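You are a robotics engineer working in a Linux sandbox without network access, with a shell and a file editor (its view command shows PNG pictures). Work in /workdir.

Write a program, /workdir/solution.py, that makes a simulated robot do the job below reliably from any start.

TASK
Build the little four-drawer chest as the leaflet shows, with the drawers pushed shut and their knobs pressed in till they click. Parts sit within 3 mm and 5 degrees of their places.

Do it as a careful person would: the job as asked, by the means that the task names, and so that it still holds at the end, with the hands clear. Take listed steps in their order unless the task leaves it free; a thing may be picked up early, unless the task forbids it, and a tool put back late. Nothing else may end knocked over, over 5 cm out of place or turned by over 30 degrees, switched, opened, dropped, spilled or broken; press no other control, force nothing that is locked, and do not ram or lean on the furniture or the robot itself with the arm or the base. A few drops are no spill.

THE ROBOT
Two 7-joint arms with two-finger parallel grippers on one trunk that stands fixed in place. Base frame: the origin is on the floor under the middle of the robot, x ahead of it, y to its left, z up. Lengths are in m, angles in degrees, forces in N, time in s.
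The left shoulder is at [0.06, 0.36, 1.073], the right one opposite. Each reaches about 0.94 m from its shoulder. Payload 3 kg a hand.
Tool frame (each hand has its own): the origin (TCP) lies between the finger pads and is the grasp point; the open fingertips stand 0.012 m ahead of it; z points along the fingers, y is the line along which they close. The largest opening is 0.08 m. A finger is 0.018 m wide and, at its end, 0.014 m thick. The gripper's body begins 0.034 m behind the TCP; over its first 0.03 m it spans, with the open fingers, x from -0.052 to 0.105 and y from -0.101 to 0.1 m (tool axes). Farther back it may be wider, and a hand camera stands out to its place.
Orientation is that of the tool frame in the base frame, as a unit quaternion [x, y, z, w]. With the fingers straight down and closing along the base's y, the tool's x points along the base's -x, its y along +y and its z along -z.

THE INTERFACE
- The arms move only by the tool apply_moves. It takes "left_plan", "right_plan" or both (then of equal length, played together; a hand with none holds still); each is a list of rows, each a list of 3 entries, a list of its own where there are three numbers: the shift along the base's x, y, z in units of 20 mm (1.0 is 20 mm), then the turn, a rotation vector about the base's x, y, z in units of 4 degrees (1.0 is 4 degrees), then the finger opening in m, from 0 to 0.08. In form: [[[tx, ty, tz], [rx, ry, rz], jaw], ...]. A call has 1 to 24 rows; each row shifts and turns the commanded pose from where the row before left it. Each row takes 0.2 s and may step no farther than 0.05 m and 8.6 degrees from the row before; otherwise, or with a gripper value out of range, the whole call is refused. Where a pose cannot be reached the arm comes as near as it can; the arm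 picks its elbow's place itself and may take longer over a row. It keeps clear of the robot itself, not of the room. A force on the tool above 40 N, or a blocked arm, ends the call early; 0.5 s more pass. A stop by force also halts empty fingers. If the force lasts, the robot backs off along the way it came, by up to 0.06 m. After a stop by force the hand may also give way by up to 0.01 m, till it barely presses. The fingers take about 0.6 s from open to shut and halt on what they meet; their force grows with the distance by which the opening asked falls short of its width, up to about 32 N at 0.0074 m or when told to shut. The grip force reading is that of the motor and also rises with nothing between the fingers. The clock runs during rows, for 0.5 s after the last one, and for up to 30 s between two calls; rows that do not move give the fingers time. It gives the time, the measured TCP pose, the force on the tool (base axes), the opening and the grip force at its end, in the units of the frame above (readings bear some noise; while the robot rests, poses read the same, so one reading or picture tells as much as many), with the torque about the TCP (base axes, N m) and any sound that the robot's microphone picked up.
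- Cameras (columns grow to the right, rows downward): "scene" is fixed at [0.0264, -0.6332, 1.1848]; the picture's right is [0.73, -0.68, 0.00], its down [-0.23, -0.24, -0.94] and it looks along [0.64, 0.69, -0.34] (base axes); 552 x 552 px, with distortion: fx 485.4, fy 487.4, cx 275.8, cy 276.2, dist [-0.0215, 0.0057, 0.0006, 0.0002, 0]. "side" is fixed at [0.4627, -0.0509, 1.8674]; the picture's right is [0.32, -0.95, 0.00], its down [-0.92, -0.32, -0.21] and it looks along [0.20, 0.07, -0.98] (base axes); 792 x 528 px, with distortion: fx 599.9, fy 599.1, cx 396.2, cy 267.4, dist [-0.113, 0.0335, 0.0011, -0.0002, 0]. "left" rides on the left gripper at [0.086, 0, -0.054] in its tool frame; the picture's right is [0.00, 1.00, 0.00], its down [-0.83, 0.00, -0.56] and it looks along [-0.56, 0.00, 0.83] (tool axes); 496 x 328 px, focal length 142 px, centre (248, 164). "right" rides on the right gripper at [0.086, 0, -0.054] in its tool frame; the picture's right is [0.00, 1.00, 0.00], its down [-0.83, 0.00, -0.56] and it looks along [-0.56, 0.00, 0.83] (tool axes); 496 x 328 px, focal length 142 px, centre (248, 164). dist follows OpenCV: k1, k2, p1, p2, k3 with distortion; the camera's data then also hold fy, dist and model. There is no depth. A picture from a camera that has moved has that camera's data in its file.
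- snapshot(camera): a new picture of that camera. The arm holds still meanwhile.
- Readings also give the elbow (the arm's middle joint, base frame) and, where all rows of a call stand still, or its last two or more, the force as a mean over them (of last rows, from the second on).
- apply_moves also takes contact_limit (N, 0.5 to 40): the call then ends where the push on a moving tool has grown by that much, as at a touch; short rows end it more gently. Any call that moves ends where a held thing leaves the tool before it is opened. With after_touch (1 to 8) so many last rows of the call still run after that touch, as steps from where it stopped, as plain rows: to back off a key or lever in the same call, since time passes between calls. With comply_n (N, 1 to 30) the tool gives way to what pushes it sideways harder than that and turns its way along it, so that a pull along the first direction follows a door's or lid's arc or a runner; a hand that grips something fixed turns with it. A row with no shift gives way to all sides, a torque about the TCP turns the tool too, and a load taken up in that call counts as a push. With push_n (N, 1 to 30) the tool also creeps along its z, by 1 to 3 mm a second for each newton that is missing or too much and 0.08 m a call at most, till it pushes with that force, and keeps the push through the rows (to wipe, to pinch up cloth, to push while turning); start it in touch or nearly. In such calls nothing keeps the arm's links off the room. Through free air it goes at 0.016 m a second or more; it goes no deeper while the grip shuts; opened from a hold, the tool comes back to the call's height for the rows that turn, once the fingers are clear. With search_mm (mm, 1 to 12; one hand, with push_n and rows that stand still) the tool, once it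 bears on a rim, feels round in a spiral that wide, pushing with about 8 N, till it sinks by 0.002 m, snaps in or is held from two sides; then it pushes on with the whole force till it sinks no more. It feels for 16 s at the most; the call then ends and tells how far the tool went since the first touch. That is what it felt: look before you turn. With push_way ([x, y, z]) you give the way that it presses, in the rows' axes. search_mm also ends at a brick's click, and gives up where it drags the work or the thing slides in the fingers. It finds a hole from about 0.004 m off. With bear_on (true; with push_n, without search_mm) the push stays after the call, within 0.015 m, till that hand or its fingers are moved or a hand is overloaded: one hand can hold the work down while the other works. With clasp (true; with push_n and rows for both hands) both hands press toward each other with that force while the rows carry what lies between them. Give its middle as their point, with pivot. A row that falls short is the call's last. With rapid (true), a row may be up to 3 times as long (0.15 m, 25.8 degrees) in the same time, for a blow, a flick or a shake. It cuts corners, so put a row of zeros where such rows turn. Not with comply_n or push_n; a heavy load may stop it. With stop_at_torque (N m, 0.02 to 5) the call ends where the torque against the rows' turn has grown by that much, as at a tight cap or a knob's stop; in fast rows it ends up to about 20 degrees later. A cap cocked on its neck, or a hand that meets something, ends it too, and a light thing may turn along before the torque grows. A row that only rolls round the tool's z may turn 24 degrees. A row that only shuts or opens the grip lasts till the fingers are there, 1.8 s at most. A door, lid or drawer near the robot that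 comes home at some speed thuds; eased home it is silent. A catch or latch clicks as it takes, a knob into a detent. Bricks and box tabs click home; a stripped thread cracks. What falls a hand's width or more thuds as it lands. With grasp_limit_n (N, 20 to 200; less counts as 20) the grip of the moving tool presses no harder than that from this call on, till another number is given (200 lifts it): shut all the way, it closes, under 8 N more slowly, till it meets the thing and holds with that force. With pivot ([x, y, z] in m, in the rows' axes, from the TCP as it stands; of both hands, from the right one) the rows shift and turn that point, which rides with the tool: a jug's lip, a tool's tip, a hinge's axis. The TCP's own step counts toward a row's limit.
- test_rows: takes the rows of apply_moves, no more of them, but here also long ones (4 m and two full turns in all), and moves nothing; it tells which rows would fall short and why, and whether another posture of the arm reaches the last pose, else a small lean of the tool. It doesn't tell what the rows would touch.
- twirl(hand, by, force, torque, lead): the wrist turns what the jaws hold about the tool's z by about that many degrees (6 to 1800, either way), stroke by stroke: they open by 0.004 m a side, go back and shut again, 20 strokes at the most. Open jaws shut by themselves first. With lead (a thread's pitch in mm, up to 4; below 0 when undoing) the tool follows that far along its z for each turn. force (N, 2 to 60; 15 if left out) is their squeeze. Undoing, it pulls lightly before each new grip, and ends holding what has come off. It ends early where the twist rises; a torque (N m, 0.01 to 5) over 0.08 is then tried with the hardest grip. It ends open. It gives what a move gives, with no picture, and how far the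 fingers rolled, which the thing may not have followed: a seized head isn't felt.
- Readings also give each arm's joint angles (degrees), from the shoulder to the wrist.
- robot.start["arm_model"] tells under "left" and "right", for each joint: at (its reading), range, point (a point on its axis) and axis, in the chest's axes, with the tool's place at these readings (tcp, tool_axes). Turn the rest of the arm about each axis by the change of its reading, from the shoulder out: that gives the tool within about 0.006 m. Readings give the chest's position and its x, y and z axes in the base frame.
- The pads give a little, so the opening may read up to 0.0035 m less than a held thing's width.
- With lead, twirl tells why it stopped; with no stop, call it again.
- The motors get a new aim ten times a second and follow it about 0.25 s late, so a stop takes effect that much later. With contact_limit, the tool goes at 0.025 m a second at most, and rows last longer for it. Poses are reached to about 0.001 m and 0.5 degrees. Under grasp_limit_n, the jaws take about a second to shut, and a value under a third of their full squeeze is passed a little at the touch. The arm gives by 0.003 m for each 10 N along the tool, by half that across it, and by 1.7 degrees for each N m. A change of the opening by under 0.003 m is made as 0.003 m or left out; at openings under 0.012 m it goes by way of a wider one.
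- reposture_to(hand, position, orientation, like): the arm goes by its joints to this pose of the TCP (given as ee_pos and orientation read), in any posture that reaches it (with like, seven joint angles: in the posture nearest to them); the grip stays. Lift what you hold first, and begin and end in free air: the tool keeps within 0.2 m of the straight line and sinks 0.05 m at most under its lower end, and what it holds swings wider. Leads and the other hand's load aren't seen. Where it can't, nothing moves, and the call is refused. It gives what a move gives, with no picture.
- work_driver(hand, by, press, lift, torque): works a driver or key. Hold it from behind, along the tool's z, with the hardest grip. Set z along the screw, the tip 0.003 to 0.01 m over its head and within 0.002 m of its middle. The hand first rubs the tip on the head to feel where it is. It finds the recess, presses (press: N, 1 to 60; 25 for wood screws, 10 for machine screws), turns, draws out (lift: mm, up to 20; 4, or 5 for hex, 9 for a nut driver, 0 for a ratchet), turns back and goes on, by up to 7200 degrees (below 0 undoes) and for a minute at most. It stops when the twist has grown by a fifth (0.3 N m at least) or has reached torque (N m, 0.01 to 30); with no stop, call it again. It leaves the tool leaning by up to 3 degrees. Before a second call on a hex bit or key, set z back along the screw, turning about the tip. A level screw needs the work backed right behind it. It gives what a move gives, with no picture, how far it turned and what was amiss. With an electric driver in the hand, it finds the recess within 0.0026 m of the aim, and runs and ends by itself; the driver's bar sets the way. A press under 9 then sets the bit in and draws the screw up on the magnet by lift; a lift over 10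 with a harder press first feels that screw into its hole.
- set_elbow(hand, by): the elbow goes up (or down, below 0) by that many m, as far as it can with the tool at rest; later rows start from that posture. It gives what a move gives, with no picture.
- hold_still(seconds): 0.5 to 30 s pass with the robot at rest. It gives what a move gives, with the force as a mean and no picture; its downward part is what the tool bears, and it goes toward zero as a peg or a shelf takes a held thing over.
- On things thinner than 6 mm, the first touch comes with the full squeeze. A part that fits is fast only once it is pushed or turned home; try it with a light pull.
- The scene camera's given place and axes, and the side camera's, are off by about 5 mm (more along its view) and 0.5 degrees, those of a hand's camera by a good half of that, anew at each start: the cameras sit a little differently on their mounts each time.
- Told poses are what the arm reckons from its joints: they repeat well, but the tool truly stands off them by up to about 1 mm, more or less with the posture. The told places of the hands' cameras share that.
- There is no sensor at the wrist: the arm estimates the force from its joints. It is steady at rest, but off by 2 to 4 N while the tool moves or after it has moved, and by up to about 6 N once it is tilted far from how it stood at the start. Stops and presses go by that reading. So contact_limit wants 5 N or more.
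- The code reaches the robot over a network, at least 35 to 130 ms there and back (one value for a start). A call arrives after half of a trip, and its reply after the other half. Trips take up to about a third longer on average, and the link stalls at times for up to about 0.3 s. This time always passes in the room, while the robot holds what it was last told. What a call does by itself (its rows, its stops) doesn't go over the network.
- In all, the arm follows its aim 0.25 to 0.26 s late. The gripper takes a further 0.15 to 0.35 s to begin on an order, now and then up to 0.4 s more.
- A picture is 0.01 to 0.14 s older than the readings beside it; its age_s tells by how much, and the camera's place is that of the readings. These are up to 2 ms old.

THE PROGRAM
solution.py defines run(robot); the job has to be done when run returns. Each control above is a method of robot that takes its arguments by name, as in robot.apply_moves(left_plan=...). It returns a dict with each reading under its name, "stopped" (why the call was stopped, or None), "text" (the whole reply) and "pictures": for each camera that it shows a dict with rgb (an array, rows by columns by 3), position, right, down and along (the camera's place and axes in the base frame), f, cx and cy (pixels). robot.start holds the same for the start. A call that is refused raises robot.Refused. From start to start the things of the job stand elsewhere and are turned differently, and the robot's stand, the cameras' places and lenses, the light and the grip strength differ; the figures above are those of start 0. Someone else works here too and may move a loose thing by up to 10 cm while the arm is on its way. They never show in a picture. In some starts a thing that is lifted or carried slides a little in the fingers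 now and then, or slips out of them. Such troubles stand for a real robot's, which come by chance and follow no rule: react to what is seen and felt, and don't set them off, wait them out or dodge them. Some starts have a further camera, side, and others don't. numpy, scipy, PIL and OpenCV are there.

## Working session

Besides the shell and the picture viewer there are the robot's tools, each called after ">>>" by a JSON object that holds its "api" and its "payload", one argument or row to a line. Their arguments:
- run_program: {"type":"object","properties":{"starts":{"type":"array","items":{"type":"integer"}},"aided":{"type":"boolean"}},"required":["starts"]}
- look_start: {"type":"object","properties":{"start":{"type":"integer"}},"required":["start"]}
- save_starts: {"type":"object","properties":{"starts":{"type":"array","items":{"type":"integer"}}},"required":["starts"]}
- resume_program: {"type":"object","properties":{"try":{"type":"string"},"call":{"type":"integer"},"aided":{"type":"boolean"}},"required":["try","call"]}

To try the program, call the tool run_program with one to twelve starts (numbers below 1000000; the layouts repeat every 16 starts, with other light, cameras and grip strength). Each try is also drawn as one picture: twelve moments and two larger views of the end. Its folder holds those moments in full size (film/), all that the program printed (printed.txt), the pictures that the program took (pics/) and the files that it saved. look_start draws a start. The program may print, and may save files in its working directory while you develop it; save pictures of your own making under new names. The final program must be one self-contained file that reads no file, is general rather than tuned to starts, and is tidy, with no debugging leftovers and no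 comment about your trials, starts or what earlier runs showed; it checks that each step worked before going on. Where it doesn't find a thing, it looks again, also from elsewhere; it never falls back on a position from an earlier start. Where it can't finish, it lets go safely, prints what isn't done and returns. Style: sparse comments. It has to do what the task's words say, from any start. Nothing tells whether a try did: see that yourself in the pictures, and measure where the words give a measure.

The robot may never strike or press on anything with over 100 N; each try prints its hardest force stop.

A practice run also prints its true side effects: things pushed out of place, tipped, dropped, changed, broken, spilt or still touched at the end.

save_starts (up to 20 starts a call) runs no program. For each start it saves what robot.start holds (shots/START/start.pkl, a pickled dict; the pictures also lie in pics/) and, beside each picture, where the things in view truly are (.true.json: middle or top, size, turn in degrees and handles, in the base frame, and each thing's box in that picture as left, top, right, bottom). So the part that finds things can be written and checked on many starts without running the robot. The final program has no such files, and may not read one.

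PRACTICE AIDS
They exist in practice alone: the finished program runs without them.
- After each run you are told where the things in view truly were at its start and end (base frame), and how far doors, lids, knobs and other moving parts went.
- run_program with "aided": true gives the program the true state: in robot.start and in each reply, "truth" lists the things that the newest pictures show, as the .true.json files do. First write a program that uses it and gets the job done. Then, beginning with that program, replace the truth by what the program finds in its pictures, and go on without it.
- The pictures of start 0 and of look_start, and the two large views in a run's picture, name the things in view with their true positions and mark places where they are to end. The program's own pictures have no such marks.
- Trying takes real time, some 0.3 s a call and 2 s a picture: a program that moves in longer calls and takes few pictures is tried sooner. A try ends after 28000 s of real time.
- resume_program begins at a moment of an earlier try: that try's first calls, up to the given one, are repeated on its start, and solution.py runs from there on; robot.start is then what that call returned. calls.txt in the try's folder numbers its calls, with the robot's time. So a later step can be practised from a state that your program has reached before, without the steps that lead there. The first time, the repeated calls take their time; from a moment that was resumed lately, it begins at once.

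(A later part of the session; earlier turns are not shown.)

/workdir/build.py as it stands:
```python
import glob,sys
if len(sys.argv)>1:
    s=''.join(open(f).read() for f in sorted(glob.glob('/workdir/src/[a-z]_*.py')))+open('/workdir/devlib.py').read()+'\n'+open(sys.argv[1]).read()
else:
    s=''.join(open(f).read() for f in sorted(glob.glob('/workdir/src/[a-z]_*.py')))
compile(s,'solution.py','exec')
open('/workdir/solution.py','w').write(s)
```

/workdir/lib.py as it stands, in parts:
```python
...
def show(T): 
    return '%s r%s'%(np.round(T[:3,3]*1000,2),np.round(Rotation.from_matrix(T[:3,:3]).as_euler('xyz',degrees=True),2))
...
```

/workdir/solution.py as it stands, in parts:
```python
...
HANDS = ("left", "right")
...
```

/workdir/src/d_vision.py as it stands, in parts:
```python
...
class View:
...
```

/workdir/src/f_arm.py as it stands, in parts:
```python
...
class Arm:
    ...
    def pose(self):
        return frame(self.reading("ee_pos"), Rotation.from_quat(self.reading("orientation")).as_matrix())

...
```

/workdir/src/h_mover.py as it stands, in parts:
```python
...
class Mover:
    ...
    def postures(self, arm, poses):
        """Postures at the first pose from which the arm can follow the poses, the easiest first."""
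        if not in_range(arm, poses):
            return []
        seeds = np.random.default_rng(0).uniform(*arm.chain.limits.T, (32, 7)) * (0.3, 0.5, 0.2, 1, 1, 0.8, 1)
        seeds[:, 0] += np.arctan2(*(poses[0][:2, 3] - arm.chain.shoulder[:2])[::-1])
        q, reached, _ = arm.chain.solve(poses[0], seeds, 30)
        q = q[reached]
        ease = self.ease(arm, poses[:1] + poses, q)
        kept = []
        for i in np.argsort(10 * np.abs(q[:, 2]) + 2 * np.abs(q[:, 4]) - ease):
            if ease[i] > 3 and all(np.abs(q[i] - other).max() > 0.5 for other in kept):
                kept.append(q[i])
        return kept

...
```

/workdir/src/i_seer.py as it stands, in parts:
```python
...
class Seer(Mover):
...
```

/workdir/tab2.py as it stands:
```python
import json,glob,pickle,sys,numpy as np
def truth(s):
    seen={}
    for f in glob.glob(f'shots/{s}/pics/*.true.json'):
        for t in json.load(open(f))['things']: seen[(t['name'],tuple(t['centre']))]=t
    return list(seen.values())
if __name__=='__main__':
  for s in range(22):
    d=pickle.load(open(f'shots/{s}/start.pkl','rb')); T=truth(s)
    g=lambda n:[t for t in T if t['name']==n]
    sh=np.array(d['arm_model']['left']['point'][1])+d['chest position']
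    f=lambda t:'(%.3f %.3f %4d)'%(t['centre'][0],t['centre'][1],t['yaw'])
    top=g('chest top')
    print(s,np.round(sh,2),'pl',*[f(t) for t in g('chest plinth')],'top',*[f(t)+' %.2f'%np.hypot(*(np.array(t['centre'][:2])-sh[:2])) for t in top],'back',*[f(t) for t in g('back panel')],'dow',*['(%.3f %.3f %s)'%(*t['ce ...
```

```bash
cd /workdir; cat src/k_job.py; cat mock.py mall.sh
```

```text
# ---------------------------------------------------------------- the job

DRAWER_WAY = [mm(0, -120, 1), mm(0, -40, 1)]
KNOB_WAY = [KNOB_SEAT @ mm(0, -45, 0), KNOB_SEAT]
DRAWER_PUSH = tool_at((0, -0.0615, 0.026), 90, FRONT_TILT, True)


def on_tips(T, flip):
    """The tool pose that has the lowest edge of its leaning fingertips where T has its origin."""
    return T @ mm(9 if flip else -9, 0, -12)


# Leaning fingertips set into a slot of the plinth, by which it can be slid and turned.
WEDGES = [Grip(mm(x, y, 22) @ turn("z", heading) @ on_tips(tool_at((-0.003, 0, -0.005), 0, 30, flip), flip), jaw, 0)
          for x, y, jaw in [(0, -3.5, 0.055)] + [(x, y, jaw) for y, jaw in ((3, 0.06), (-18, 0.03), (24, 0.03))
                                                 for x in (-PITCH, PITCH)]
          for flip in (False, True) for heading in (0, 180)]
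# Fingertips pressed on its rim, which only draw it along.
DRAGS = [Grip(mm(x, y, 22) @ on_tips(tool_at((0, 0, 0), heading, 30), False), 0.04, 0)
         for x, y, heading in ((0, -60, 90), (0, 63, -90), (-82, 0, 0), (82, 0, 180))]


class Job(Handler):
    def __init__(self, robot):
        super().__init__(robot)
        self.station = None

    # ---- where the chest is built

    def gap_middle(self, x):
        """The bench's y halfway between rack and board at its x."""
        back, sides = inv(self.world.bench.pose), []
        for plate in (self.world.rack, self.world.board):
            points = move(back @ plate.pose, plate.shape.points)
            points = points[np.abs(points[:, 0] - x) < 0.08]
            sides.append(points[np.abs(points[:, 1]).argmin(), 1])
        return np.mean(sides), np.sign(sides[0] - sides[1])

    def front_poses(self, chest):
        """Where the tool has to be for the drawers and knobs of a chest with this pose."""
        return [chest @ seat @ X @ grip.pose for seat in DRAWER_SEATS
                for way, grip in ((DRAWER_WAY, DRAWER_GRIPS[0]), (KNOB_WAY, KNOB_GRIPS[0])) for X in way]

    def holds(self, arm, chest):
        """Options for bearing on the top with shut fingers, out of the way of the hand that works at the front."""
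        things = [hand_at(T, 0.06) for T in self.front_poses(chest)[8:]]
        carcass = Thing("chest", self.world.carcass, chest)
        for tilt, x, heading, flip in itertools.product((0, 15, 30, 45, 60), (0, -30, 30, -60, 60), range(0, 360, 30), (0, 1)):
            T = chest @ tool_at((x * MM, 0.042, 0.132), heading, tilt, flip)
            T = on_tips(T, flip) if tilt else T @ mm(0, 0, -12.4)
            poses = [raised(T, 0.05), T]
            if in_range(arm, poses) and clear(poses[::-1], 0, things, 0.012) and clear([raised(T, 0.004)], 0, [carcass]):
                yield arm, poses, None

    def suits(self, chest):
        world, back = self.world, self.world.panels[3]
        arm, front = self.nearest_arms(world.board.pose)[0], self.front_poses(chest)
        fixed = [world.bench, world.rack, world.board]
        if any(touch(PLINTH, raised(chest, 0.008), t.shape, t.pose, 0.006) for t in fixed):
            return False
        if not (clear(front, 0.06, fixed + world.knobs + world.drawers, 0.002) and self.postures(arm, front)):
            return False
        backs = ([back.pose @ grip.pose, chest @ back.seat @ turn("z", a) @ grip.pose] for grip in BACK_GRIPS for a in (0, 180))
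        return (any(self.postures(hand, [poses[0], raised(poses[1], 0.12), poses[1]]) for poses in backs for hand in self.arms)
                and any(self.postures(arm.other, poses) for _, poses, _ in self.holds(arm.other, chest)))

    def choose_station(self):
        for yaw, x, aside in itertools.product((0, 25, -25, 50, -50), (0.135, 0.115, 0.1), (0.025, 0.012, 0)):
            y, to_rack = self.gap_middle(x)
            station = self.world.bench.pose @ flat(x, y + to_rack * aside, 0, yaw) @ FACING
            if self.suits(station):
                self.station = station
                return
        raise Trouble("no place to build the chest at")

    # ---- step 1: the plinth

    def plinth_path(self):
        world, start = self.world, self.world.chest.pose
        things = world.obstacles(world.chest, world.bench, world.leaflet, *world.dowels)
        spots = [move(world.bench.pose, (x, self.gap_middle(x)[0] + dy, 0))
                 for x in (0.16, 0.135, 0.19, 0.11, 0.22) for dy in (0, 0.008, -0.008)]
        ways = [[]] + [[frame(p, start[:3, :3]), frame(p, self.station[:3, :3])] for p in spots]
        for margin, way in itertools.product((0.012, 0.005, 0.001), ways):
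            path = sampled([start, *way, self.station], 0.01, 5)
            free = [T for T in path if min(apart(T, end)[0] + apart(T, end)[1] * 0.002 for end in (start, self.station)) > 2 * margin]
            if not any(touch(PLINTH, T, t.shape, t.pose, margin) for T in free for t in things):
                return path
        raise Trouble("no room to slide the plinth")

    def clear_dowels(self, path):
        """Stands the dowels aside that are in the plinth's way or would be shut in by the chest."""
        world = self.world
        for dowel in world.dowels:
            others, walls = world.obstacles(world.chest, *world.panels), Thing("chest", world.walls, self.station)
            takes = ([backed(T, 0.06), T, raised(T, 0.11)] for T in (dowel.pose @ grip.pose for grip in DOWEL_GRIPS))
            in_way = any(touch(PLINTH, T, DOWEL, dowel.pose, 0.01) for T in path)
            if in_way or not any(clear(poses, 0.024, others) and clear(sampled(poses, 0.02, 9), 0.024, [walls], 0.005)
                                 and any(self.postures(arm, poses) for arm in self.arms) for poses in takes):
                if not self.relocate([dowel], DOWEL_GRIPS, self.free_places(dowel, path[::2])) and in_way:
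                    raise Trouble("a dowel is in the plinth's way")

    def free_places(self, part, plinths):
        """Places on level ground where the part stands well apart from everything, the nearest first."""
        world = self.world
        points = np.vstack([move(t.pose, t.shape.points) for t in world.obstacles(part, world.bench, world.leaflet)])
        points = points[points[:, 2] > world.level + 0.012]
        tree = cKDTree(np.vstack([points] + [move(T, PLINTH.points) for T in plinths])[:, :2])
        spots = np.mgrid[0.035:0.2:0.012, -0.4:0.4:0.012, 0:1].reshape(3, -1).T
        spots = move(world.bench.pose, spots[np.abs(spots[:, 1] - self.gap_middle(0.14)[0]) > 0.145])
        spots = spots[tree.query(spots[:, :2])[0] > 0.034]
        places = []
        for p in spots[np.argsort(np.linalg.norm(spots - part.pose[:3, 3], axis=1))]:
            T = world.stood(frame(p, part.pose[:3, :3]), part.shape)
            even = len({world.ground(p + 0.012 * np.array([a, b, 0])) for a in (-1, 1) for b in (-1, 1)}) == 1
            if (even and all(apart(T, other)[0] > 0.025 for other in places) and world.vacant(part, raised(T, 0.002), 0)
                    and not any(touch(PLINTH, P, part.shape, T) for P in plinths)):
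                places.append(T)
                if len(places) == 8:
                    break
        return places

    def strokes(self, path):
        for wedges, share in itertools.product((WEDGES, DRAGS), (1, 0.7, 0.45, 0.25)):
            stretch = path[:max(2, int(share * len(path)))]
            for wedge in wedges if wedges is WEDGES or apart(path[0], stretch[-1])[1] < 8 else []:
                poses = [T @ wedge.pose for T in stretch]
                checked = [raised(poses[0], 0.06), raised(poses[0], 0.03)] + poses[::2] + [poses[-1], raised(poses[-1], 0.04)]
                for arm in self.nearest_arms(poses[0], poses[-1]):
                    if in_range(arm, poses) and clear(checked, wedge.jaw, self.obstacles(arm, self.world.chest), 0.004):
                        yield arm, checked[1:2] + poses[:-1:max(4, len(poses) // 10)] + checked[-2:], (wedge, stretch)

    def bring_plinth(self):
        chest = self.world.chest
        for _ in range(10):
            off, angle = apart(chest.pose, self.station)
            if off < 0.006 and angle < 3:
                self.station = chest.pose
                return self.clear_dowels([chest.pose])
            path = self.plinth_path()
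            self.clear_dowels(path)
            option = self.choose(self.strokes(path))
            if not option:
                raise Trouble("no way to slide the plinth")
            arm, _, (wedge, stretch) = option
            arm.jaw = wedge.jaw
            self.travel(arm, raised(chest.pose @ wedge.pose, 0.06))
            for height in (0.02, 0.008):
                self.sight(arm.look(), chest)
                if apart(chest.pose, path[0])[0] > 0.008:
                    raise Trouble("the plinth has been moved")
                arm.settle(raised(chest.pose @ wedge.pose, height), MM)
            arm.feel(-UP * 0.012)
            if arm.pose[2, 3] > (chest.pose @ wedge.pose)[2, 3] + 0.003:
                raise Trouble("the fingertips missed the plinth's slot", chest)
            arm.press(-UP, 8, 3)
            poses = [T @ wedge.pose for T in sampled([chest.pose] + stretch[1:], 0.005, 3)]
            arm.play([between(A, B) * [1, 1, 0, 0, 0, 1] for A, B in zip(poses, poses[1:])], push_n=8, push_way=[0, 0, -1])
            chest.pose = flat(*(arm.pose @ inv(wedge.pose))[:2, 3], self.world.level, yaw_of(arm.pose @ inv(wedge.pose)))
            arm.shift(UP * 0.05)
            self.sight(arm.look(), chest, 0.01)
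        raise Trouble("the plinth does not get to its place")

    # ---- steps 2 to 6: the carcass

    def fit_from_above(self, parts, grips, seats, depth):
        chest = self.world.chest
        taken = self.fetch([p for p in parts if not p.fitted], grips, chest, [[raised(S, depth + 0.014), S] for S in seats])
        if not taken:
            raise Trouble(f"no way to fit the {parts[0].name}")
        arm, way = taken
        self.lower(arm, way[-1], depth)

    def fit_panel(self, panel):
        if panel.shape is BACK:
            self.fit_from_above([panel], BACK_GRIPS, [panel.seat, panel.seat @ turn("z", 180)], 0.096)
        else:
            self.fit_from_above([panel], PANEL_GRIPS, [panel.seat], 0.008)

    def fit_dowel(self, seat):
        self.fit_from_above(self.world.dowels, DOWEL_GRIPS, [seat @ turn("z", a) for a in range(0, 360, 90)], 0.014)

    def fit_top(self):
        top = self.world.top
        self.fit_from_above([top], TOP_GRIPS, [top.seat, top.seat @ turn("z", 180)], 0.016)

    # ---- steps 7 and 8: drawers and knobs

    def steady_chest(self):
        if self.steadying:
            return
        chest = self.world.chest
        option = self.choose(self.holds(self.nearest_arms(self.world.board.pose)[1], chest.pose))
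        if not option:
            raise Trouble("no way to hold the chest")
        arm, (above, T), _ = option
        arm.jaw = 0
        self.travel(arm, above)
        if self.sight(arm.look(), chest, enough=0.35) > 0.008:
            raise Trouble("the chest has been moved")
        arm.go(raised(T, 0.008), pace=0.02)
        arm.feel(-UP * 0.014)
        arm.press(-UP, 26, bear_on=True)
        self.steadying = arm

    def leave_chest(self):
        if self.steadying:
            arm, self.steadying = self.steadying, None
            arm.shift(UP * 0.04, 0.008)

    def fetch_from_board(self, parts, grips, ref, way):
        """Picks up a drawer or knob for the front. One that is shut in is first moved to an emptied place."""
        loose = [part for part in parts if not part.fitted]
        for _ in range(3):
            self.steady_chest()
            taken = self.fetch(loose, grips, ref, [way])
            if taken:
                return taken[0]
            self.leave_chest()
            homes = [parts[i].holder.pose @ parts[i].home for i in (1, 2, 0, 3)]
            emptied = [T for T in homes if all(apart(T, part.pose)[0] > 0.05 for part in loose)]
            if not self.relocate(loose, SHIFTING_GRIPS[parts[0].shape], emptied):
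                break
        raise Trouble(f"no way to take a {parts[0].name}")

    def fit_drawer(self, seat):
        world, chest = self.world, self.world.chest
        arm = self.fetch_from_board(world.drawers, DRAWER_GRIPS, chest, [seat @ X for X in DRAWER_WAY])
        drawer = arm.held
        self.travel(arm, self.tool_for(arm, chest.pose @ seat @ DRAWER_WAY[0]))
        for _ in range(3):
            self.align(arm, chest, seat @ mm(0, -104, 1))
            inward = chest.pose[:3, 1]
            arm.settle(self.tool_for(arm, chest.pose @ seat @ mm(0, -96, 1)), 0.3 * MM, 5)
            if arm.feel(inward * 0.056) and self.gap(arm, chest.pose @ seat)[1] < -0.085:
                arm.press(inward, 8, 2, search_mm=3)
                if self.gap(arm, chest.pose @ seat)[1] > -0.09:
                    arm.feel(-inward * (self.gap(arm, chest.pose @ seat)[1] + 0.04), 10)
            if self.gap(arm, chest.pose @ seat)[1] > -0.046:
                self.release(arm, -inward * 0.035)
                world.attach(drawer, seat)
                return self.shut(arm, drawer)
            arm.shift(-inward * (self.gap(arm, chest.pose @ seat)[1] + 0.11), 0.006)
        raise Trouble("the drawer does not go into its opening")

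    def shut(self, arm, drawer):
        """Pushes a drawer home with the shut fingertips."""
        inward, home = self.world.chest.pose[:3, 1], self.world.chest.pose @ drawer.seat @ DRAWER_PUSH
        arm.grip(0)
        arm.go(shifted(home, -inward * 0.055), pace=0.02)
        for limit in (7, 14, 22):
            arm.feel(inward * ((home[:3, 3] - arm.pose[:3, 3]) @ inward + 0.004), limit)
            if (home[:3, 3] - arm.pose[:3, 3]) @ inward < 1.5 * MM:
                break
        arm.shift(-inward * 0.05)
        view = arm.look()
        self.sight(view, self.world.chest, 0.003, 0.4)
        locate([view], drawer, np.r_[np.abs(inward) * 0.008 + 0.001 * (1 - UP), 0, 0, 0], self.world.scene)

    def fit_knob(self, drawer):
        chest = self.world.chest
        arm = self.fetch_from_board(self.world.knobs, KNOB_GRIPS, drawer, KNOB_WAY)
        knob, clicks = arm.held, arm.clicks
        self.travel(arm, self.tool_for(arm, drawer.pose @ KNOB_WAY[0]))
        for _ in range(3):
            self.align(arm, drawer, KNOB_SEAT @ mm(0, -38, 0))
            inward, goal = chest.pose[:3, 1], drawer.pose @ KNOB_SEAT
            arm.go(self.tool_for(arm, goal @ mm(0, -10, 0)), pace=0.01)
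            arm.settle(self.tool_for(arm, goal @ mm(0, -10, 0)), 0.3 * MM, 5)
            arm.feel(inward * 0.013)
            if arm.clicks == clicks and self.gap(arm, goal)[1] < -4.5 * MM:
                arm.press(inward, 10, 2, search_mm=3)
            for force in (12, 17, 23):
                if arm.clicks == clicks and self.gap(arm, goal)[1] > -4.5 * MM:
                    arm.press(inward, force, 6)
            if arm.clicks > clicks:
                self.release(arm, -inward * 0.045)
                return self.world.attach(knob, drawer.seat @ KNOB_SEAT)
            arm.shift(-inward * 0.04, 0.008)
        raise Trouble("the knob does not click in")

    # ---- the whole

    def attempt(self, step, *arguments):
        for tries_left in range(4, -1, -1):
            try:
                return step(*arguments)
            except Trouble as trouble:
                print("trouble:", trouble)
                if not tries_left:
                    raise
                self.recover(trouble.missing)

    def recover(self, missing):
        for arm in self.arms:
            if arm.held:
                self.set_down(arm, arm.held.origin)
        if missing:
            self.leave_chest()
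            self.search(missing)

    def build(self):
        world = self.world
        self.find_bench()
        self.survey()
        self.choose_station()
        self.attempt(self.bring_plinth)
        for panel in world.panels:
            self.attempt(self.fit_panel, panel)
        for seat in DOWEL_SEATS:
            self.attempt(self.fit_dowel, seat)
        self.attempt(self.fit_top)
        for seat in DRAWER_SEATS:
            self.attempt(self.fit_drawer, seat)
        for drawer in world.drawers:
            self.attempt(self.fit_knob, drawer)

    def withdraw(self):
        self.leave_chest()
        for arm in self.arms:
            self.retire(arm)


def run(robot):
    job = Job(robot)
    try:
        job.build()
    except Trouble as trouble:
        print("Not finished:", trouble, "- not fitted:", ", ".join(p.name for p in job.world.parts[1:] if not p.fitted))
    job.withdraw()
"""kinematic mock: perfect perception, own IK. python3 mock.py starts..."""
from lib import *
import sys,time
from tab2 import truth
class Refused(Exception): pass
class Fake:
    Refused=Refused
    def __init__(s,n):
        s.start=pickle.load(open(f'shots/{n}/start.pkl','rb')); st=s.start
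        chest=frame(st['chest position'],np.array(st['chest axes']).T)
        s.ch={h:Chain(st['arm_model'][h],chest) for h in HANDS}; s.q={h:np.radians(st[h+'_joint angles']) for h in HANDS}
        s.T={h:frame(st[h+'_ee_pos'],Rotation.from_quat(st[h+'_orientation']).as_matrix()) for h in HANDS}; s.w={h:0.08 for h in HANDS}; s.t=0; s.log=[]; s.rep=0
    def follow(s,h,plan,fine):
        T,q=s.T[h],s.q[h][None]; ok=True
        for r in plan:
            B=nudged(T,np.r_[np.array(r[0])*0.02,np.radians(r[1])*4])
            if fine: assert np.linalg.norm(r[0])<=2.5001 and np.linalg.norm(r[1])<=2.1501,r
            for X in sampled([T,B],0.05,12)[1:]:
                q,re_,_=s.ch[h].solve(X,q,5); ok&=bool(re_[0])
            T=B
        return T,q[0],ok
    def reply(s,text=''):
        d={'stopped':None,'text':text,'time_s':s.t}
        for h in HANDS: d.update({h+'_ee_pos':s.T[h][:3,3],h+'_orientation':Rotation.from_matrix(s.T[h][:3,:3]).as_quat(),h+'_joint angles':np.degrees(s.q[h]),h+'_gripper_width':s.w[h]})
        return d
    def apply_moves(s,**k):
        h='left' if 'left_plan' in k else 'right'; plan=k[h+'_plan']; assert 0<len(plan)<=24
        if 'contact_limit' in k and s.stop: plan=[[list(np.array(r[0])*s.stop),r[1],r[2]] for r in plan]
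        s.T[h],s.q[h],ok=s.follow(h,plan,True); s.t+=0.2*len(plan)+0.6
        if not ok: print('   !short',h,show(s.T[h]),np.degrees(s.q[h]).round())
        s.w[h]=max(plan[-1][2],s.width.get(h,0))
        return s.reply('heard: snap' if k.get('push_n',0)>=12 else '')
    width={}; stop=None
    def test_rows(s,**k):
        h='left' if 'left_plan' in k else 'right'; assert len(k[h+'_plan'])<=24
        return {'text':'' if s.follow(h,k[h+'_plan'],False)[2] else 'fall short'}
    def reposture_to(s,hand,position,orientation,like):
        T=frame(position,Rotation.from_quat(orientation).as_matrix()); q,ok,_=s.ch[hand].solve(T,np.radians([like]),40)
        if not ok[0]: raise Refused()
        s.T[hand],s.q[hand]=T,q[0]; s.t+=4; s.rep+=1
        return s.reply()
def layout(n):
    th=truth_things(truth(n%16)+truth(n%16+16) if n%16<6 else truth(n%16)); W={}
    for t in th:
        if not any(apart(t.pose,o.pose)[0]<0.004 for o in W.get(t.shape,[])): W.setdefault(t.shape,[]).append(t)
    return W
EDGE={3,7,8,9,11,13,15}
class MockJob(Job):
    def find_bench(s):
        w=s.world; L=layout(s.n); Rb=turn('z',-45 if s.n%16==1 else 0)
        w.rack.pose=L[BACK][0].pose@inv(w.panels[3].home)
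        ds=L[DRAWER]; M=ds[0].pose; M=min(ds,key=lambda t:(inv(M)@t.pose)[0,3]).pose; w.board.pose=M@inv(w.drawers[0].home)
        y=move(inv(Rb),(w.rack.pose[:3,3]+w.board.pose[:3,3])/2)[1]
        w.bench.pose=Rb@frame((0.595 if s.n%16 in EDGE else 0.545,y,0.74))
        w.leaflet.shape=Shape(np.array([((0.35 if s.n%16 in EDGE else 0.385)+0.3*z,0.6,-0.4,0.4,z,z+0.03) for z in np.arange(0,0.3,0.03)])/MM,step=12)
    def survey(s):
        s.views_from(SURVEY); w=s.world; L=layout(s.n); w.leaflet.pose=w.bench.pose
        for p in w.parts:
            if p.holder: p.pose=p.holder.pose@p.home
        w.chest.pose=L[PLINTH][0].pose; w.top.pose=L[TOP][0].pose
        ds=[frame(t.pose[:3,3]) for t in L[DOWEL]]
        if len(ds)<2: ds.append(w.rack.pose@mm(112,0,9))
        for d,T in zip(w.dowels,ds): d.pose=T
    def sight(s,*a,**k): return 0
    def sight_held(s,*a): pass
    def choose_station(s):
        t=time.time(); super().choose_station(); X=inv(s.world.bench.pose)@s.station@inv(FACING); s.note('station(%.0f %.0f %.0f) %.1fs'%(X[0,3]*1e3,X[1,3]*1e3,yaw_of(X),time.time()-t))
    def note(s,x): print(x,end=' ',flush=True)
    def grasp(s,arm,part,grip):
        s.note('%s:%s%s'%(arm.hand[0].upper(),part.name[:4],'*'*s.robot.rep)); s.robot.rep=0
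        g=arm.grip
        def gg(j):
            s.robot.width={arm.hand:grip.width} if j==0 else {}; arm.grip=g; return g(j)
        arm.grip=gg; super().grasp(arm,part,grip)
    def release(s,arm,away): s.robot.width={}; super().release(arm,away)
    def gap(s,arm,pose):
        g=super().gap(arm,pose); return g*(np.abs(g)>0.0045)
    def strokes(s,path):
        s.note('stroke(%d)'%len(path)); return super().strokes(path)
    def set_down(s,arm,pose): s.note('down'); super().set_down(arm,pose)
    def steady_chest(s):
        if not s.steadying:
            super().steady_chest(); X=inv(s.world.chest.pose)@s.steadying.pose; s.note('hold(%.0f %.0f t%.0f)'%(X[0,3]*1e3,X[1,3]*1e3,np.degrees(np.arccos(min(1,-X[2,2])))))
    def attempt(s,step,*a): step(*a)
Arm.look=lambda s:None
fit=locate=lambda *a,**k:None
import lib; lib.fit=lib.locate=fit
if __name__=='__main__':
  for n in map(int,sys.argv[1:]):
    t=time.time(); print('==',n,end=' '); f=Fake(n); j=MockJob(f); j.n=n
    try: j.build(); j.withdraw()
    except Trouble as e: print('TROUBLE',e,end=' ')
    print('| sim %.0f real %.0f'%(f.t,time.time()-t))
export OMP_NUM_THREADS=1; cd /workdir; (python3 mock.py 0 1 2 3 4 5 6 7 > /tmp/m0.txt 2>&1 &  python3 mock.py 8 9 10 11 12 13 14 15 > /tmp/m1.txt 2>&1; wait); cat /tmp/m0.txt /tmp/m1.txt | sed 's/L:left L:righ L:midd L:back/PANELS/; s/R:knob R:knob R:knob R:knob/KNOBS/; s/ station([0-9 ]*) 0.[0-9]s//; s/hold(-*0 42 t0)/H/g' | cut -c1-400 | head -60
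```

View /workdir/start0/pics/000_side.png

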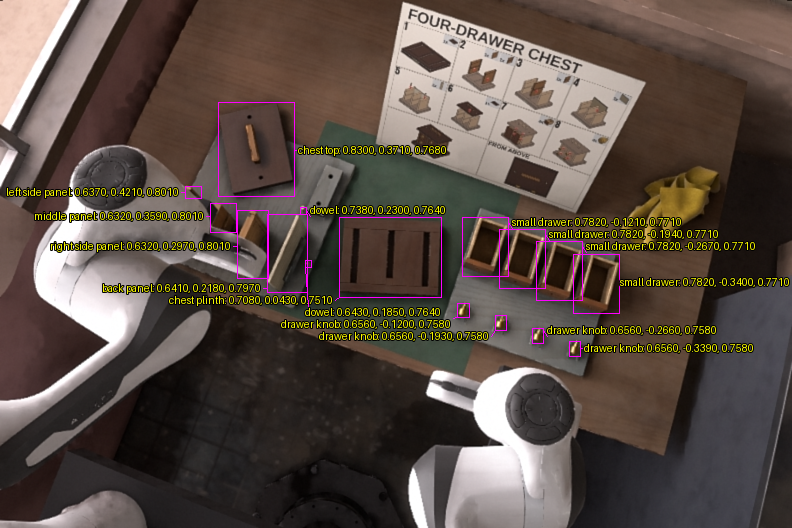

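```bash
cd /workdir; python3 - <<'E'
import re
p='src/h_mover.py'; s=open(p).read()
s=s.replace("        q = q[reached]\n","        q = q[reached & (np.abs(q[:, 2]) < 1.2)]\n")
open(p,'w').write(s)
E
cat > x0.py <<'E'
import time, traceback
_attempt=Job.attempt
def _att(self,step,*a):
    t=time.process_time()
    with open('trace.txt','a') as f: f.write('## %s\n'%step.__name__)
    _attempt(self,step,*a)
    print('%s %.0f c%.0f;'%(step.__name__[-6:],self.arms[0].state['time_s'],time.process_time()-t),end=' ')
Job.attempt=_att
def note(x):
    with open('trace.txt','a') as f: f.write('# %s\n'%x)
_sight=Seer.sight
def _s(self,view,thing,*a,**k):
    try: d=_sight(self,view,thing,*a,**k)
    finally: note('sight v%d %s m%.2f n%d %s'%(view.n,thing.name,thing.match,thing.count,show(thing.pose)))
    return d
Seer.sight=_s
_sh=Seer.sight_held
def _s2(self,view,part):
    _sh(self,view,part); arm=self.arms[HANDS.index(part.hand)]
    note('held v%d %s m%.2f n%d off %s'%(view.n,part.name,part.match,part.count,show(arm.grip_used.pose@part.pose)))
Seer.sight_held=_s2
_V2=View.__init__; _N=[0]
def _num(self,*a,**k):
    _V2(self,*a,**k); self.n=_N[0]; _N[0]+=1
View.__init__=_num
_run=run
def run(robot):
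    try: _run(robot)
    except Exception: print(traceback.format_exc()[-900:])
E
python3 build.py x0.py
```

```text
(no output)
```

>>> {"api": "run_program", "payload": {
  "starts": [0]
}}

```text
start 0: the program ran to its end; ended at 563 s after 448 calls; force stops 4, the hardest at 48 N; side effects: curtain is still touched; picture: runs/021_start0/film.png
truly, at the start (base frame, m): chest plinth middle [0.708, 0.043, 0.751], turned 106.0 degrees; left side panel middle [0.637, 0.421, 0.801], turned -92.0 degrees; right side panel middle [0.632, 0.297, 0.801], turned -92.0 degrees; middle panel middle [0.632, 0.359, 0.801], turned -92.0 degrees; back panel middle [0.641, 0.218, 0.797], turned -2.0 degrees; dowel middle [0.738, 0.23, 0.764], turned -51.0 degrees; dowel middle [0.643, 0.185, 0.764], turned 33.0 degrees; chest top middle [0.83, 0.371, 0.768], turned 32.0 degrees; small drawer middle [0.782, -0.121, 0.771], turned -90.0 degrees; small drawer middle [0.782, -0.194, 0.771], turned -90.0 degrees; small drawer middle [0.782, -0.267, 0.771], turned -90.0 degrees; small drawer middle [0.782, -0.34, 0.771], turned -90.0 degrees; drawer knob middle [0.656, -0.12, 0.758], turned -90.0 degrees; drawer knob middle [0.656, -0.193, 0.758], turned -90.0 degrees; drawer knob middle [0.656, -0.266, 0.758], turned -90.0 degrees; drawer knob middle [0.656, -0.339, 0.758], turned -90.0 degrees
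truly, at the end (base frame, m): chest plinth middle [0.683, 0.058, 0.751], turned -93.0 degrees; left side panel middle [0.689, 0.122, 0.806], turned -93.0 degrees; right side panel middle [0.682, -0.007, 0.806], turned -93.0 degrees; middle panel middle [0.679, 0.058, 0.806], turned -93.0 degrees; back panel middle [0.73, 0.054, 0.81], turned -93.0 degrees; dowel middle [0.738, 0.23, 0.764], turned -51.0 degrees; dowel middle [0.671, 0.167, 0.749], turned -54.0 degrees; chest top middle [0.83, 0.371, 0.768], turned 32.0 degrees; small drawer middle [0.782, -0.121, 0.771], turned -90.0 degrees; small drawer middle [0.782, -0.194, 0.771], turned -90.0 degrees; small drawer middle [0.782, -0.267, 0.771], turned -90.0 degrees; small drawer middle [0.782, -0.34, 0.771], turned -90.0 degrees; drawer knob middle [0.656, -0.12, 0.758], turned -90.0 degrees; drawer knob middle [0.656, -0.193, 0.758], turned -90.0 degrees; drawer knob middle [0.656, -0.266, 0.758], turned -90.0 degrees; drawer knob middle [0.656, -0.339, 0.758], turned -90.0 degrees
plinth 104 c1; _panel 148 c1; _panel 279 c2; _panel 338 c2; _panel 410 c1; trouble: the dowel does not go into its seat
trouble: the dowel is not where it was
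trouble: no way to fit the dowel
trouble: no way to fit the dowel
trouble: no way to fit the dowel
Not finished: no way to fit the dowel - not fitted: dowel, dowel, top, drawer, drawer, drawer, drawer, knob, knob, knob, knob
```

```bash
cd /workdir; ls runs/021_start0 | head -20; wc -l runs/021_start0/trace.txt; cut -c1-190 runs/021_start0/trace.txt | sed -n 1,130p
```

```text
calls.txt
film
film.png
pics
printed.txt
solution.py
trace.txt
views.pkl
441 runs/021_start0/trace.txt
3.1 l apply n11  [ 407.4  514.2 1112.9] r[-179.9    0.   177.6] F[ 1.1 -0.1 -0.3] w0.0800 
6.1 r apply n12  [ 523.3  -46.  1033. ] r[180.    0.1 177.4] F[-0.5 -1.1  0.7] w0.0800 
10.7 r apply n20  [ 390.5 -545.6 1113.7] r[180.    0.1 177.4] F[-0.3 -0.2  0. ] w0.0800 
14.9 l apply n18  [ 662.   148.2 1033.3] r[-179.9    0.   177.3] F[ 2.6 -0.6  0.6] w0.0800 
16.4 r apply n2  [ 399.8 -531.  1070.5] r[-180.    -0.3  179.5] F[ 0.2 -1.6  0.7] w0.0800 
19.4 l apply n12  [686.3 320.  951. ] r[179.8  -0.  179.8] F[ 3.2 -1.  -0.5] w0.0800 
22.7 l apply n13  [714.8 249.8 951.4] r[179.9  -0.1 110. ] F[ 2.   0.5 -0.5] w0.0800 
27.7 l apply n22  [714.6 349.7 951.5] r[-179.8    0.1 -110.5] F[ 2.6 -1.  -2.2] w0.0800 
31.3 l apply n14  [766.2 300.1 950.7] r[ 179.7   19.8 -179.9] F[ 2.3 -0.3 -1.2] w0.0800 
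33.9 l apply n10  [674.4  80.  951.1] r[-179.5    0.   179.8] F[ 1.8 -1.3 -1.8] w0.0800 
36.8 l apply n11  [745.1  49.7 931.6] r[179.7  14.8 130. ] F[ 2.3 -0.9 -1.1] w0.0800 
40.8 l apply n17  [745.   30.7 930.1] r[-179.5   15.2 -130.3] F[ 1.6  0.4 -1.5] w0.0800 
46.2 l apply n24  [ 399.7  529.2 1071.8] r[179.8  -0.1 179.8] F[ 2.6  0.2 -2.7] w0.0800 
51.0 r apply n21  [ 714.8 -150.4  910.7] r[ 179.9   -0.2 -180. ] F[ 0.1 -1.4  0.3] w0.0800 
54.3 r apply n13  [ 743.7 -140.   911.2] r[-179.9    0.3 -109.9] F[-0.4  0.1  0.7] w0.0800 
57.5 r apply n13  [ 774.8 -250.1  912. ] r[180.   14.7 179.9] F[-0.9 -0.6  0.3] w0.0800 
60.8 r apply n13  [ 742.9 -289.6  910.3] r[180.    0.3 110. ] F[-0.4 -0.4  0.7] w0.0800 
## bring_plinth
73.1 r apply n20  [ 399.7 -531.  1069.6] r[179.8  -0.  179.8] F[ 0.  -1.  -0.5] w0.0800 
78.5 l apply n24  [711.3  45.8 831.4] r[180.   30.2 106.5] F[-0.2  1.9  0.3] w0.0550 
79.2 l apply n1  [711.2  45.6 831.8] r[180.   30.2 106.5] F[-0.1  1.9  0.5] w0.0550 
# sight v15 plinth m0.90 n631 [708.4  42.6 739.1] r[ -0.    0.  106.3]
81.1 l apply n6  [711.7  44.8 790.2] r[180.   30.2 106.5] F[ 0.5 -1.8  0.5] w0.0550 
# sight v16 plinth m0.88 n616 [708.6  42.4 739.5] r[ -0.    0.  106.3]
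82.0 l apply n1  [711.5  44.1 779.4] r[-179.6   29.8  106.2] F[-1.  -2.  -1.4] w0.0550 
83.0 l apply n2  [711.9  44.7 779.7] r[179.7  29.9 106.3] F[ 0.3 -0.3 -2.6] w0.0550 
84.3 l apply n3 {'contact_limit': 6} [711.8  44.3 772.4] r[179.7  29.9 106.2] F[ 1.7 -1.4 -0.5] w0.0550 stopped in row 3 (left hand): the force on the tool changed by as much as was asked; t
85.5 l apply n3 {'push_n': 8, 'push_way': [-0.0, -0.0, -1.0]} [712.1  44.2 772.2] r[179.9  30.1 106.1] F[-1.2 -0.4  8.3] w0.0554 
90.8 l apply n24 {'push_n': 8, 'push_way': [0, 0, -1]} [705.4  43.2 772.3] r[-180.    30.2  163.3] F[3.2 1.  8.1] w0.0550 
96.2 l apply n24 {'push_n': 8, 'push_way': [0, 0, -1]} [702.9  39.5 772.1] r[-179.4   30.2 -137.5] F[ 5.  -2.3  7.9] w0.0550 
101.5 l apply n24 {'push_n': 8, 'push_way': [0, 0, -1]} [687.9  51.9 771.8] r[-179.4   29.8  -90.1] F[ 6.1 -3.2  7.4] w0.0550 
102.6 l apply n3 {'push_n': 8, 'push_way': [0, 0, -1]} [678.2  62.7 772. ] r[-179.2   29.9  -90. ] F[ 4.6 -2.3  8.2] w0.0550 
104.0 l apply n4  [676.2  64.  816.4] r[179.5  29.9 -90.2] F[ 1.3  1.7 -2.5] w0.0550 
# sight v17 plinth m0.86 n671 [682.5  62.9 739.4] r[ -0.    0.  -91.3]
## fit_panel
109.3 l apply n20  [638.2 423.6 894.7] r[-179.8   -0.2  177.9] F[ 0.8  0.1 -0.6] w0.0320 
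# sight v18 left side panel m0.93 n271 [637.8 422.9 748.6] r[ -0.    0.  -92.4]
111.0 l apply n5  [638.1 422.9 875.1] r[179.8   0.1 177.6] F[ 1.6 -1.  -1.2] w0.0320 
# sight v19 left side panel m0.95 n276 [638.3 422.9 748.5] r[ -0.    0.  -92.3]
112.0 l apply n2  [638.1 422.7 873.9] r[179.8   0.1 177.6] F[ 1.3 -0.9 -1.9] w0.0320 
113.0 l apply n2  [638.3 422.7 874.1] r[-179.8   -0.2  177.6] F[ 1.4 -0.2 -2.1] w0.0320 
113.9 l apply n2  [638.5 422.8 874.9] r[-179.8   -0.2  177.6] F[ 1.1 -0.9 -1.4] w0.0320 
114.9 l apply n2  [638.4 422.9 874.9] r[-179.9    0.5  178.1] F[ 1.5 -1.7 -0.9] w0.0320 
117.0 l apply n8 {'contact_limit': 6} [638.7 423.6 837.8] r[-179.9    0.5  178.1] F[ 2.8 -0.3 -1. ] w0.0320 
118.0 l apply n2  [637.9 422.9 837.7] r[179.8   0.1 177.6] F[ 2.1 -0.7 -0.5] w0.0320 
118.9 l apply n2  [637.8 423.  838.7] r[179.8   0.1 177.6] F[ 2.4 -1.  -1.2] w0.0320 
119.8 l apply n2  [638.6 422.4 838.8] r[-179.8   -0.2  177.6] F[ 2.  -1.3 -1.6] w0.0320 
120.8 l apply n2  [638.7 422.4 838.9] r[-179.8   -0.2  177.6] F[ 1.9 -1.3 -1.6] w0.0320 
122.1 l apply n1  [638.6 423.3 838.8] r[179.9   0.1 177.9] F[ 2.3 -1.2  0.4] w0.0122 
123.1 l apply n2  [638.6 423.3 838.8] r[179.9   0.1 177.9] F[ 2.3 -1.2  0.4] w0.0122 
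124.6 l apply n5  [638.9 422.7 850.2] r[179.9   0.1 177.9] F[ 1.9 -0.1 -2. ] w0.0122 
130.1 l apply n24  [687.6 131.  886.7] r[-179.7    0.1  178.5] F[ 2.1  0.2 -0.3] w0.0122 
131.2 l apply n3  [686.8 130.7 865.8] r[-179.8    0.1  178.4] F[ 2.  -0.6 -1.1] w0.0122 
# held v20 left side panel m0.98 n239 off [ 0.  -1.3  0.1] r[ 0.   0.1 -0.1]
# sight v20 plinth m0.90 n568 [682.4  62.9 738.9] r[  0.    0.  -91.4]
132.3 l apply n2  [688.2 130.5 860.1] r[179.9  -0.3 178.9] F[ 1.  -0.7 -3. ] w0.0122 
133.3 l apply n2  [688.8 130.1 858.8] r[-179.8    0.1  179. ] F[-0.2 -0.3 -4.2] w0.0122 
134.2 l apply n2  [688.3 130.5 858.9] r[-180.    -0.2  178.6] F[ 1.  -1.8 -2.5] w0.0122 
135.2 l apply n2  [688.3 130.5 858.9] r[-180.    -0.2  178.6] F[ 1.  -1.7 -2.4] w0.0122 
136.1 l apply n2  [688.4 129.9 858.9] r[-179.7    0.2  178.6] F[ 0.1 -1.5 -2.2] w0.0122 
# held v21 left side panel m0.94 n239 off [ 0.  -1.6  0.1] r[-0.   0.1 -0.1]
# sight v21 plinth m0.87 n568 [682.1  62.9 739. ] r[  0.    0.  -91.2]
137.2 l apply n2  [688.4 130.  854.7] r[-180.    -0.1  179.1] F[ 0.8 -0.1 -3.7] w0.0122 
138.2 l apply n2  [687.7 130.7 853.5] r[-180.    -0.2  179.1] F[ 2.   0.6 -3.6] w0.0122 
139.1 l apply n2  [688.2 129.9 851.9] r[179.9   0.6 178.5] F[ 2.3 -0.3 -3.2] w0.0122 
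140.1 l apply n2  [687.1 130.3 853.1] r[-179.7    0.2  179.1] F[ 2.8 -0.9 -2.4] w0.0122 
141.0 l apply n2  [688.6 130.6 852.7] r[-180.    -0.1  179.1] F[ 0.9  0.2 -2.1] w0.0122 
142.4 l apply n3 {'contact_limit': 6} [688.7 130.1 843.9] r[-180.    -0.1  179. ] F[ 0.9 -1.7 -1.3] w0.0122 stopped in row 3 (left hand): the force on the tool changed by as much as was aske
143.6 l apply n3 {'push_n': 10, 'push_way': [-0.0, -0.0, -1.0]} [689.2 130.1 843.8] r[180.    0.2 179. ] F[-3.6 -1.2 11.3] w0.0122 
# held v22 left side panel m1.01 n228 off [ 0.  -1.6  0.3] r[-0.   0.1 -0.1]
145.6 l apply n1  [689.2 130.2 843.8] r[180.    0.2 179. ] F[ 0.5 -1.5 -0.8] w0.0320 
146.4 l apply n1  [689.2 130.2 843.8] r[180.    0.2 179. ] F[ 0.4 -1.6 -0.8] w0.0320 
147.9 l apply n4  [688.  130.  878.6] r[-180.    -0.3  179. ] F[ 1.7 -0.4  0. ] w0.0320 
## fit_panel
150.2 l apply n8  [632.9 293.8 894.2] r[-179.8    0.   177.8] F[ 2.2  1.8 -0.9] w0.0320 
# sight v23 right side panel m0.95 n263 [633.4 293.4 748.1] r[ -0.    0.  -92.4]
151.8 l apply n5  [633.1 293.2 874.2] r[179.8   0.2 177.2] F[ 2.1 -0.8 -0.9] w0.0320 
# sight v24 right side panel m0.92 n274 [632.3 293.1 748.4] r[ -0.    0.  -92.4]
152.9 l apply n2  [633.1 293.1 874.3] r[179.8   0.2 177.8] F[ 2.3 -0.8 -1.2] w0.0320 
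153.9 l apply n2  [631.8 293.3 874.2] r[-179.8   -0.1  177.8] F[ 2.3 -1.4 -1.3] w0.0320 
154.8 l apply n2  [632.5 292.5 874. ] r[-179.8   -0.1  177.3] F[ 2.4 -1.3 -1.6] w0.0320 
155.8 l apply n2  [632.3 293.6 874.3] r[179.8   0.2 177.8] F[ 3.  -0.9 -1.3] w0.0320 
157.9 l apply n8 {'contact_limit': 6} [632.6 292.9 838.8] r[179.8   0.2 177.8] F[ 2.6 -1.9 -1.7] w0.0320 
158.8 l apply n2  [632.5 292.8 838.6] r[-179.8   -0.1  177.8] F[ 1.3 -1.2 -1.6] w0.0320 
159.8 l apply n2  [631.9 292.8 838.2] r[179.7  -0.1 177.4] F[ 1.7  0.3 -2.2] w0.0320 
160.7 l apply n2  [631.9 293.  838.2] r[179.7  -0.1 177.4] F[ 1.6  0.5 -2.3] w0.0320 
161.7 l apply n2  [632.2 293.2 838.2] r[180.    0.2 177.9] F[ 2.  -0.5 -1.9] w0.0320 
162.8 l apply n1  [632.3 293.3 838.3] r[-179.7   -0.1  177.9] F[ 1.5 -0.8 -1.5] w0.0122 
163.7 l apply n2  [632.3 293.3 838.3] r[-179.7   -0.1  177.9] F[ 1.5 -0.9 -1.4] w0.0122 
165.3 l apply n5  [632.3 293.1 850.5] r[-179.7   -0.1  177.9] F[ 1.5  1.5 -2.6] w0.0122 
170.8 l apply n24  [684.4  -3.4 907.7] r[179.9   0.1 178.9] F[ 2.2 -0.4  0.3] w0.0122 
172.2 l apply n4  [683.8  -3.9 864.6] r[179.9   0.1 178.9] F[ 0.1 -0.3 -0.2] w0.0122 
# held v25 right side panel m0.94 n237 off [-0.   0.1  0.7] r[ 0.2  0.1 -0. ]
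# sight v25 plinth m0.79 n807 [683.6  63.  739.6] r[  0.    0.  -91.1]
173.3 l apply n2  [685.7  -4.5 860. ] r[179.9   0.1 178.9] F[ 2.   0.9 -3. ] w0.0122 
174.2 l apply n2  [685.8  -4.5 859.9] r[-179.7   -0.2  178.9] F[ 1.6  0.1 -2.9] w0.0122 
175.2 l apply n2  [685.1  -3.8 858.7] r[-179.7   -0.2  178.9] F[ 0.4 -0.1 -2.9] w0.0122 
176.1 l apply n2  [685.6  -4.3 858.5] r[179.8  -0.2 179. ] F[ 1.4  1.1 -1.6] w0.0122 
177.1 l apply n2  [685.6  -4.3 858.4] r[179.8  -0.2 178.9] F[ 1.4  1.1 -1.6] w0.0122 
# held v26 right side panel m0.94 n238 off [-0.1  0.1  0.8] r[ 0.2  0.1 -0. ]
# sight v26 plinth m0.78 n790 [683.8  62.9 739.7] r[  0.    0.  -91.2]
178.2 l apply n2  [685.7  -4.1 854.5] r[-179.5   -0.2  178.9] F[0.9 0.3 0.8] w0.0122 
179.1 l apply n2  [685.8  -4.6 853.3] r[-180.    -0.2  179. ] F[ 1.8 -0.7  0.3] w0.0122 
180.1 l apply n2  [685.8  -4.4 853.4] r[-180.    -0.2  179. ] F[ 1.2 -0.3  0.3] w0.0122 
181.0 l apply n2  [685.8  -4.4 853.4] r[-180.    -0.2  179. ] F[ 0.5 -0.2  2.7] w0.0122 
182.0 l apply n2  [685.8  -4.4 853.4] r[-180.    -0.2  179. ] F[ 1.1 -0.3  2.9] w0.0122 
183.1 l apply n3 {'contact_limit': 6} [685.6  -4.3 853.4] r[-180.    -0.2  179. ] F[ 1.  -0.4  0.4] w0.0122 stopped in row 2 (left hand): the force on the tool changed by as much as was aske
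200.0 l apply n2 {'push_n': 10, 'push_way': [-0.0, -0.0, -1.0], 'search_mm': 3} [682.8  -4.6 848.6] r[-179.     0.   177.1] F[-1.1 -4.3  6.4] w0.0122 the left tool went since the first touch
201.2 l apply n3 {'push_n': 10, 'push_way': [-0.0, -0.0, -1.0]} [682.9  -4.7 848.5] r[-179.3    0.   177.5] F[-3.2 -1.8  9.9] w0.0122 
# held v27 right side panel m0.94 n214 off [-0.  -4.9 -4.6] r[0.6 0.1 0.1]
202.4 l apply n3  [683.6  -2.  858.1] r[-179.8   -0.1  177.5] F[ 1.8 -2.4 -0.9] w0.0122 
# held v28 right side panel m0.95 n233 off [-0.  -5.5 -4.8] r[0.2 0.1 0.1]
# sight v28 plinth m0.74 n770 [677.9  64.1 739.6] r[  0.    0.  -92.1]
203.6 l apply n2  [684.1  -2.7 863.1] r[-179.8   -0.1  178.1] F[ 0.6 -2.7 -1.7] w0.0122 
204.5 l apply n2  [683.7  -3.  863.8] r[179.9  -0.5 177.5] F[ 1.6 -1.4 -1.6] w0.0122 
205.5 l apply n2  [684.5  -3.9 864.7] r[-179.8   -0.1  178.1] F[ 1.3 -1.4 -1.1] w0.0122 
206.4 l apply n2  [684.5  -3.8 864.7] r[-179.8   -0.1  178.1] F[ 1.3 -1.4 -1.2] w0.0122 
207.4 l apply n2  [684.6  -2.5 864.3] r[179.9  -0.5 177.5] F[ 1.5 -1.4 -2.2] w0.0122 
# held v29 right side panel m0.94 n233 off [-0.1 -5.4 -4.8] r[0.3 0.1 0.1]
# sight v29 plinth m0.80 n785 [677.6  64.2 739.5] r[  0.    0.  -92.2]
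208.5 l apply n2  [683.8  -3.1 864. ] r[179.9  -0.5 177.5] F[ 1.4 -0.6 -2.5] w0.0122 
209.4 l apply n2  [683.7  -3.2 864.4] r[-179.8   -0.1  177.9] F[ 0.2 -0.8 -1.8] w0.0122 
210.4 l apply n2  [683.8  -3.2 864.1] r[-179.8    0.   177.5] F[ 0.2 -0.1 -2.2] w0.0122 
211.3 l apply n2  [683.9  -3.1 863.9] r[179.9  -0.3 177.9] F[-0.8 -0.8 -0.8] w0.0122 
212.3 l apply n2  [683.9  -4.7 864.7] r[-179.8   -0.7  177.5] F[-0.5 -1.  -1.7] w0.0122 
# held v30 right side panel m0.97 n231 off [-0.1 -5.4 -4.8] r[0.3 0.1 0. ]
# sight v30 plinth m0.77 n782 [678.   64.2 739.7] r[  0.   0. -92.]
213.4 l apply n2  [684.6  -3.2 864. ] r[-179.8    0.   177.9] F[ 1.3 -0.3 -1.5] w0.0122 
214.3 l apply n2  [684.6  -2.8 864.8] r[179.9  -0.3 178.1] F[ 1.1  1.  -1.3] w0.0122 
215.3 l apply n2  [684.6  -2.8 864.6] r[-179.6   -0.7  178.1] F[ 0.5 -0.1 -1.3] w0.0122 
```

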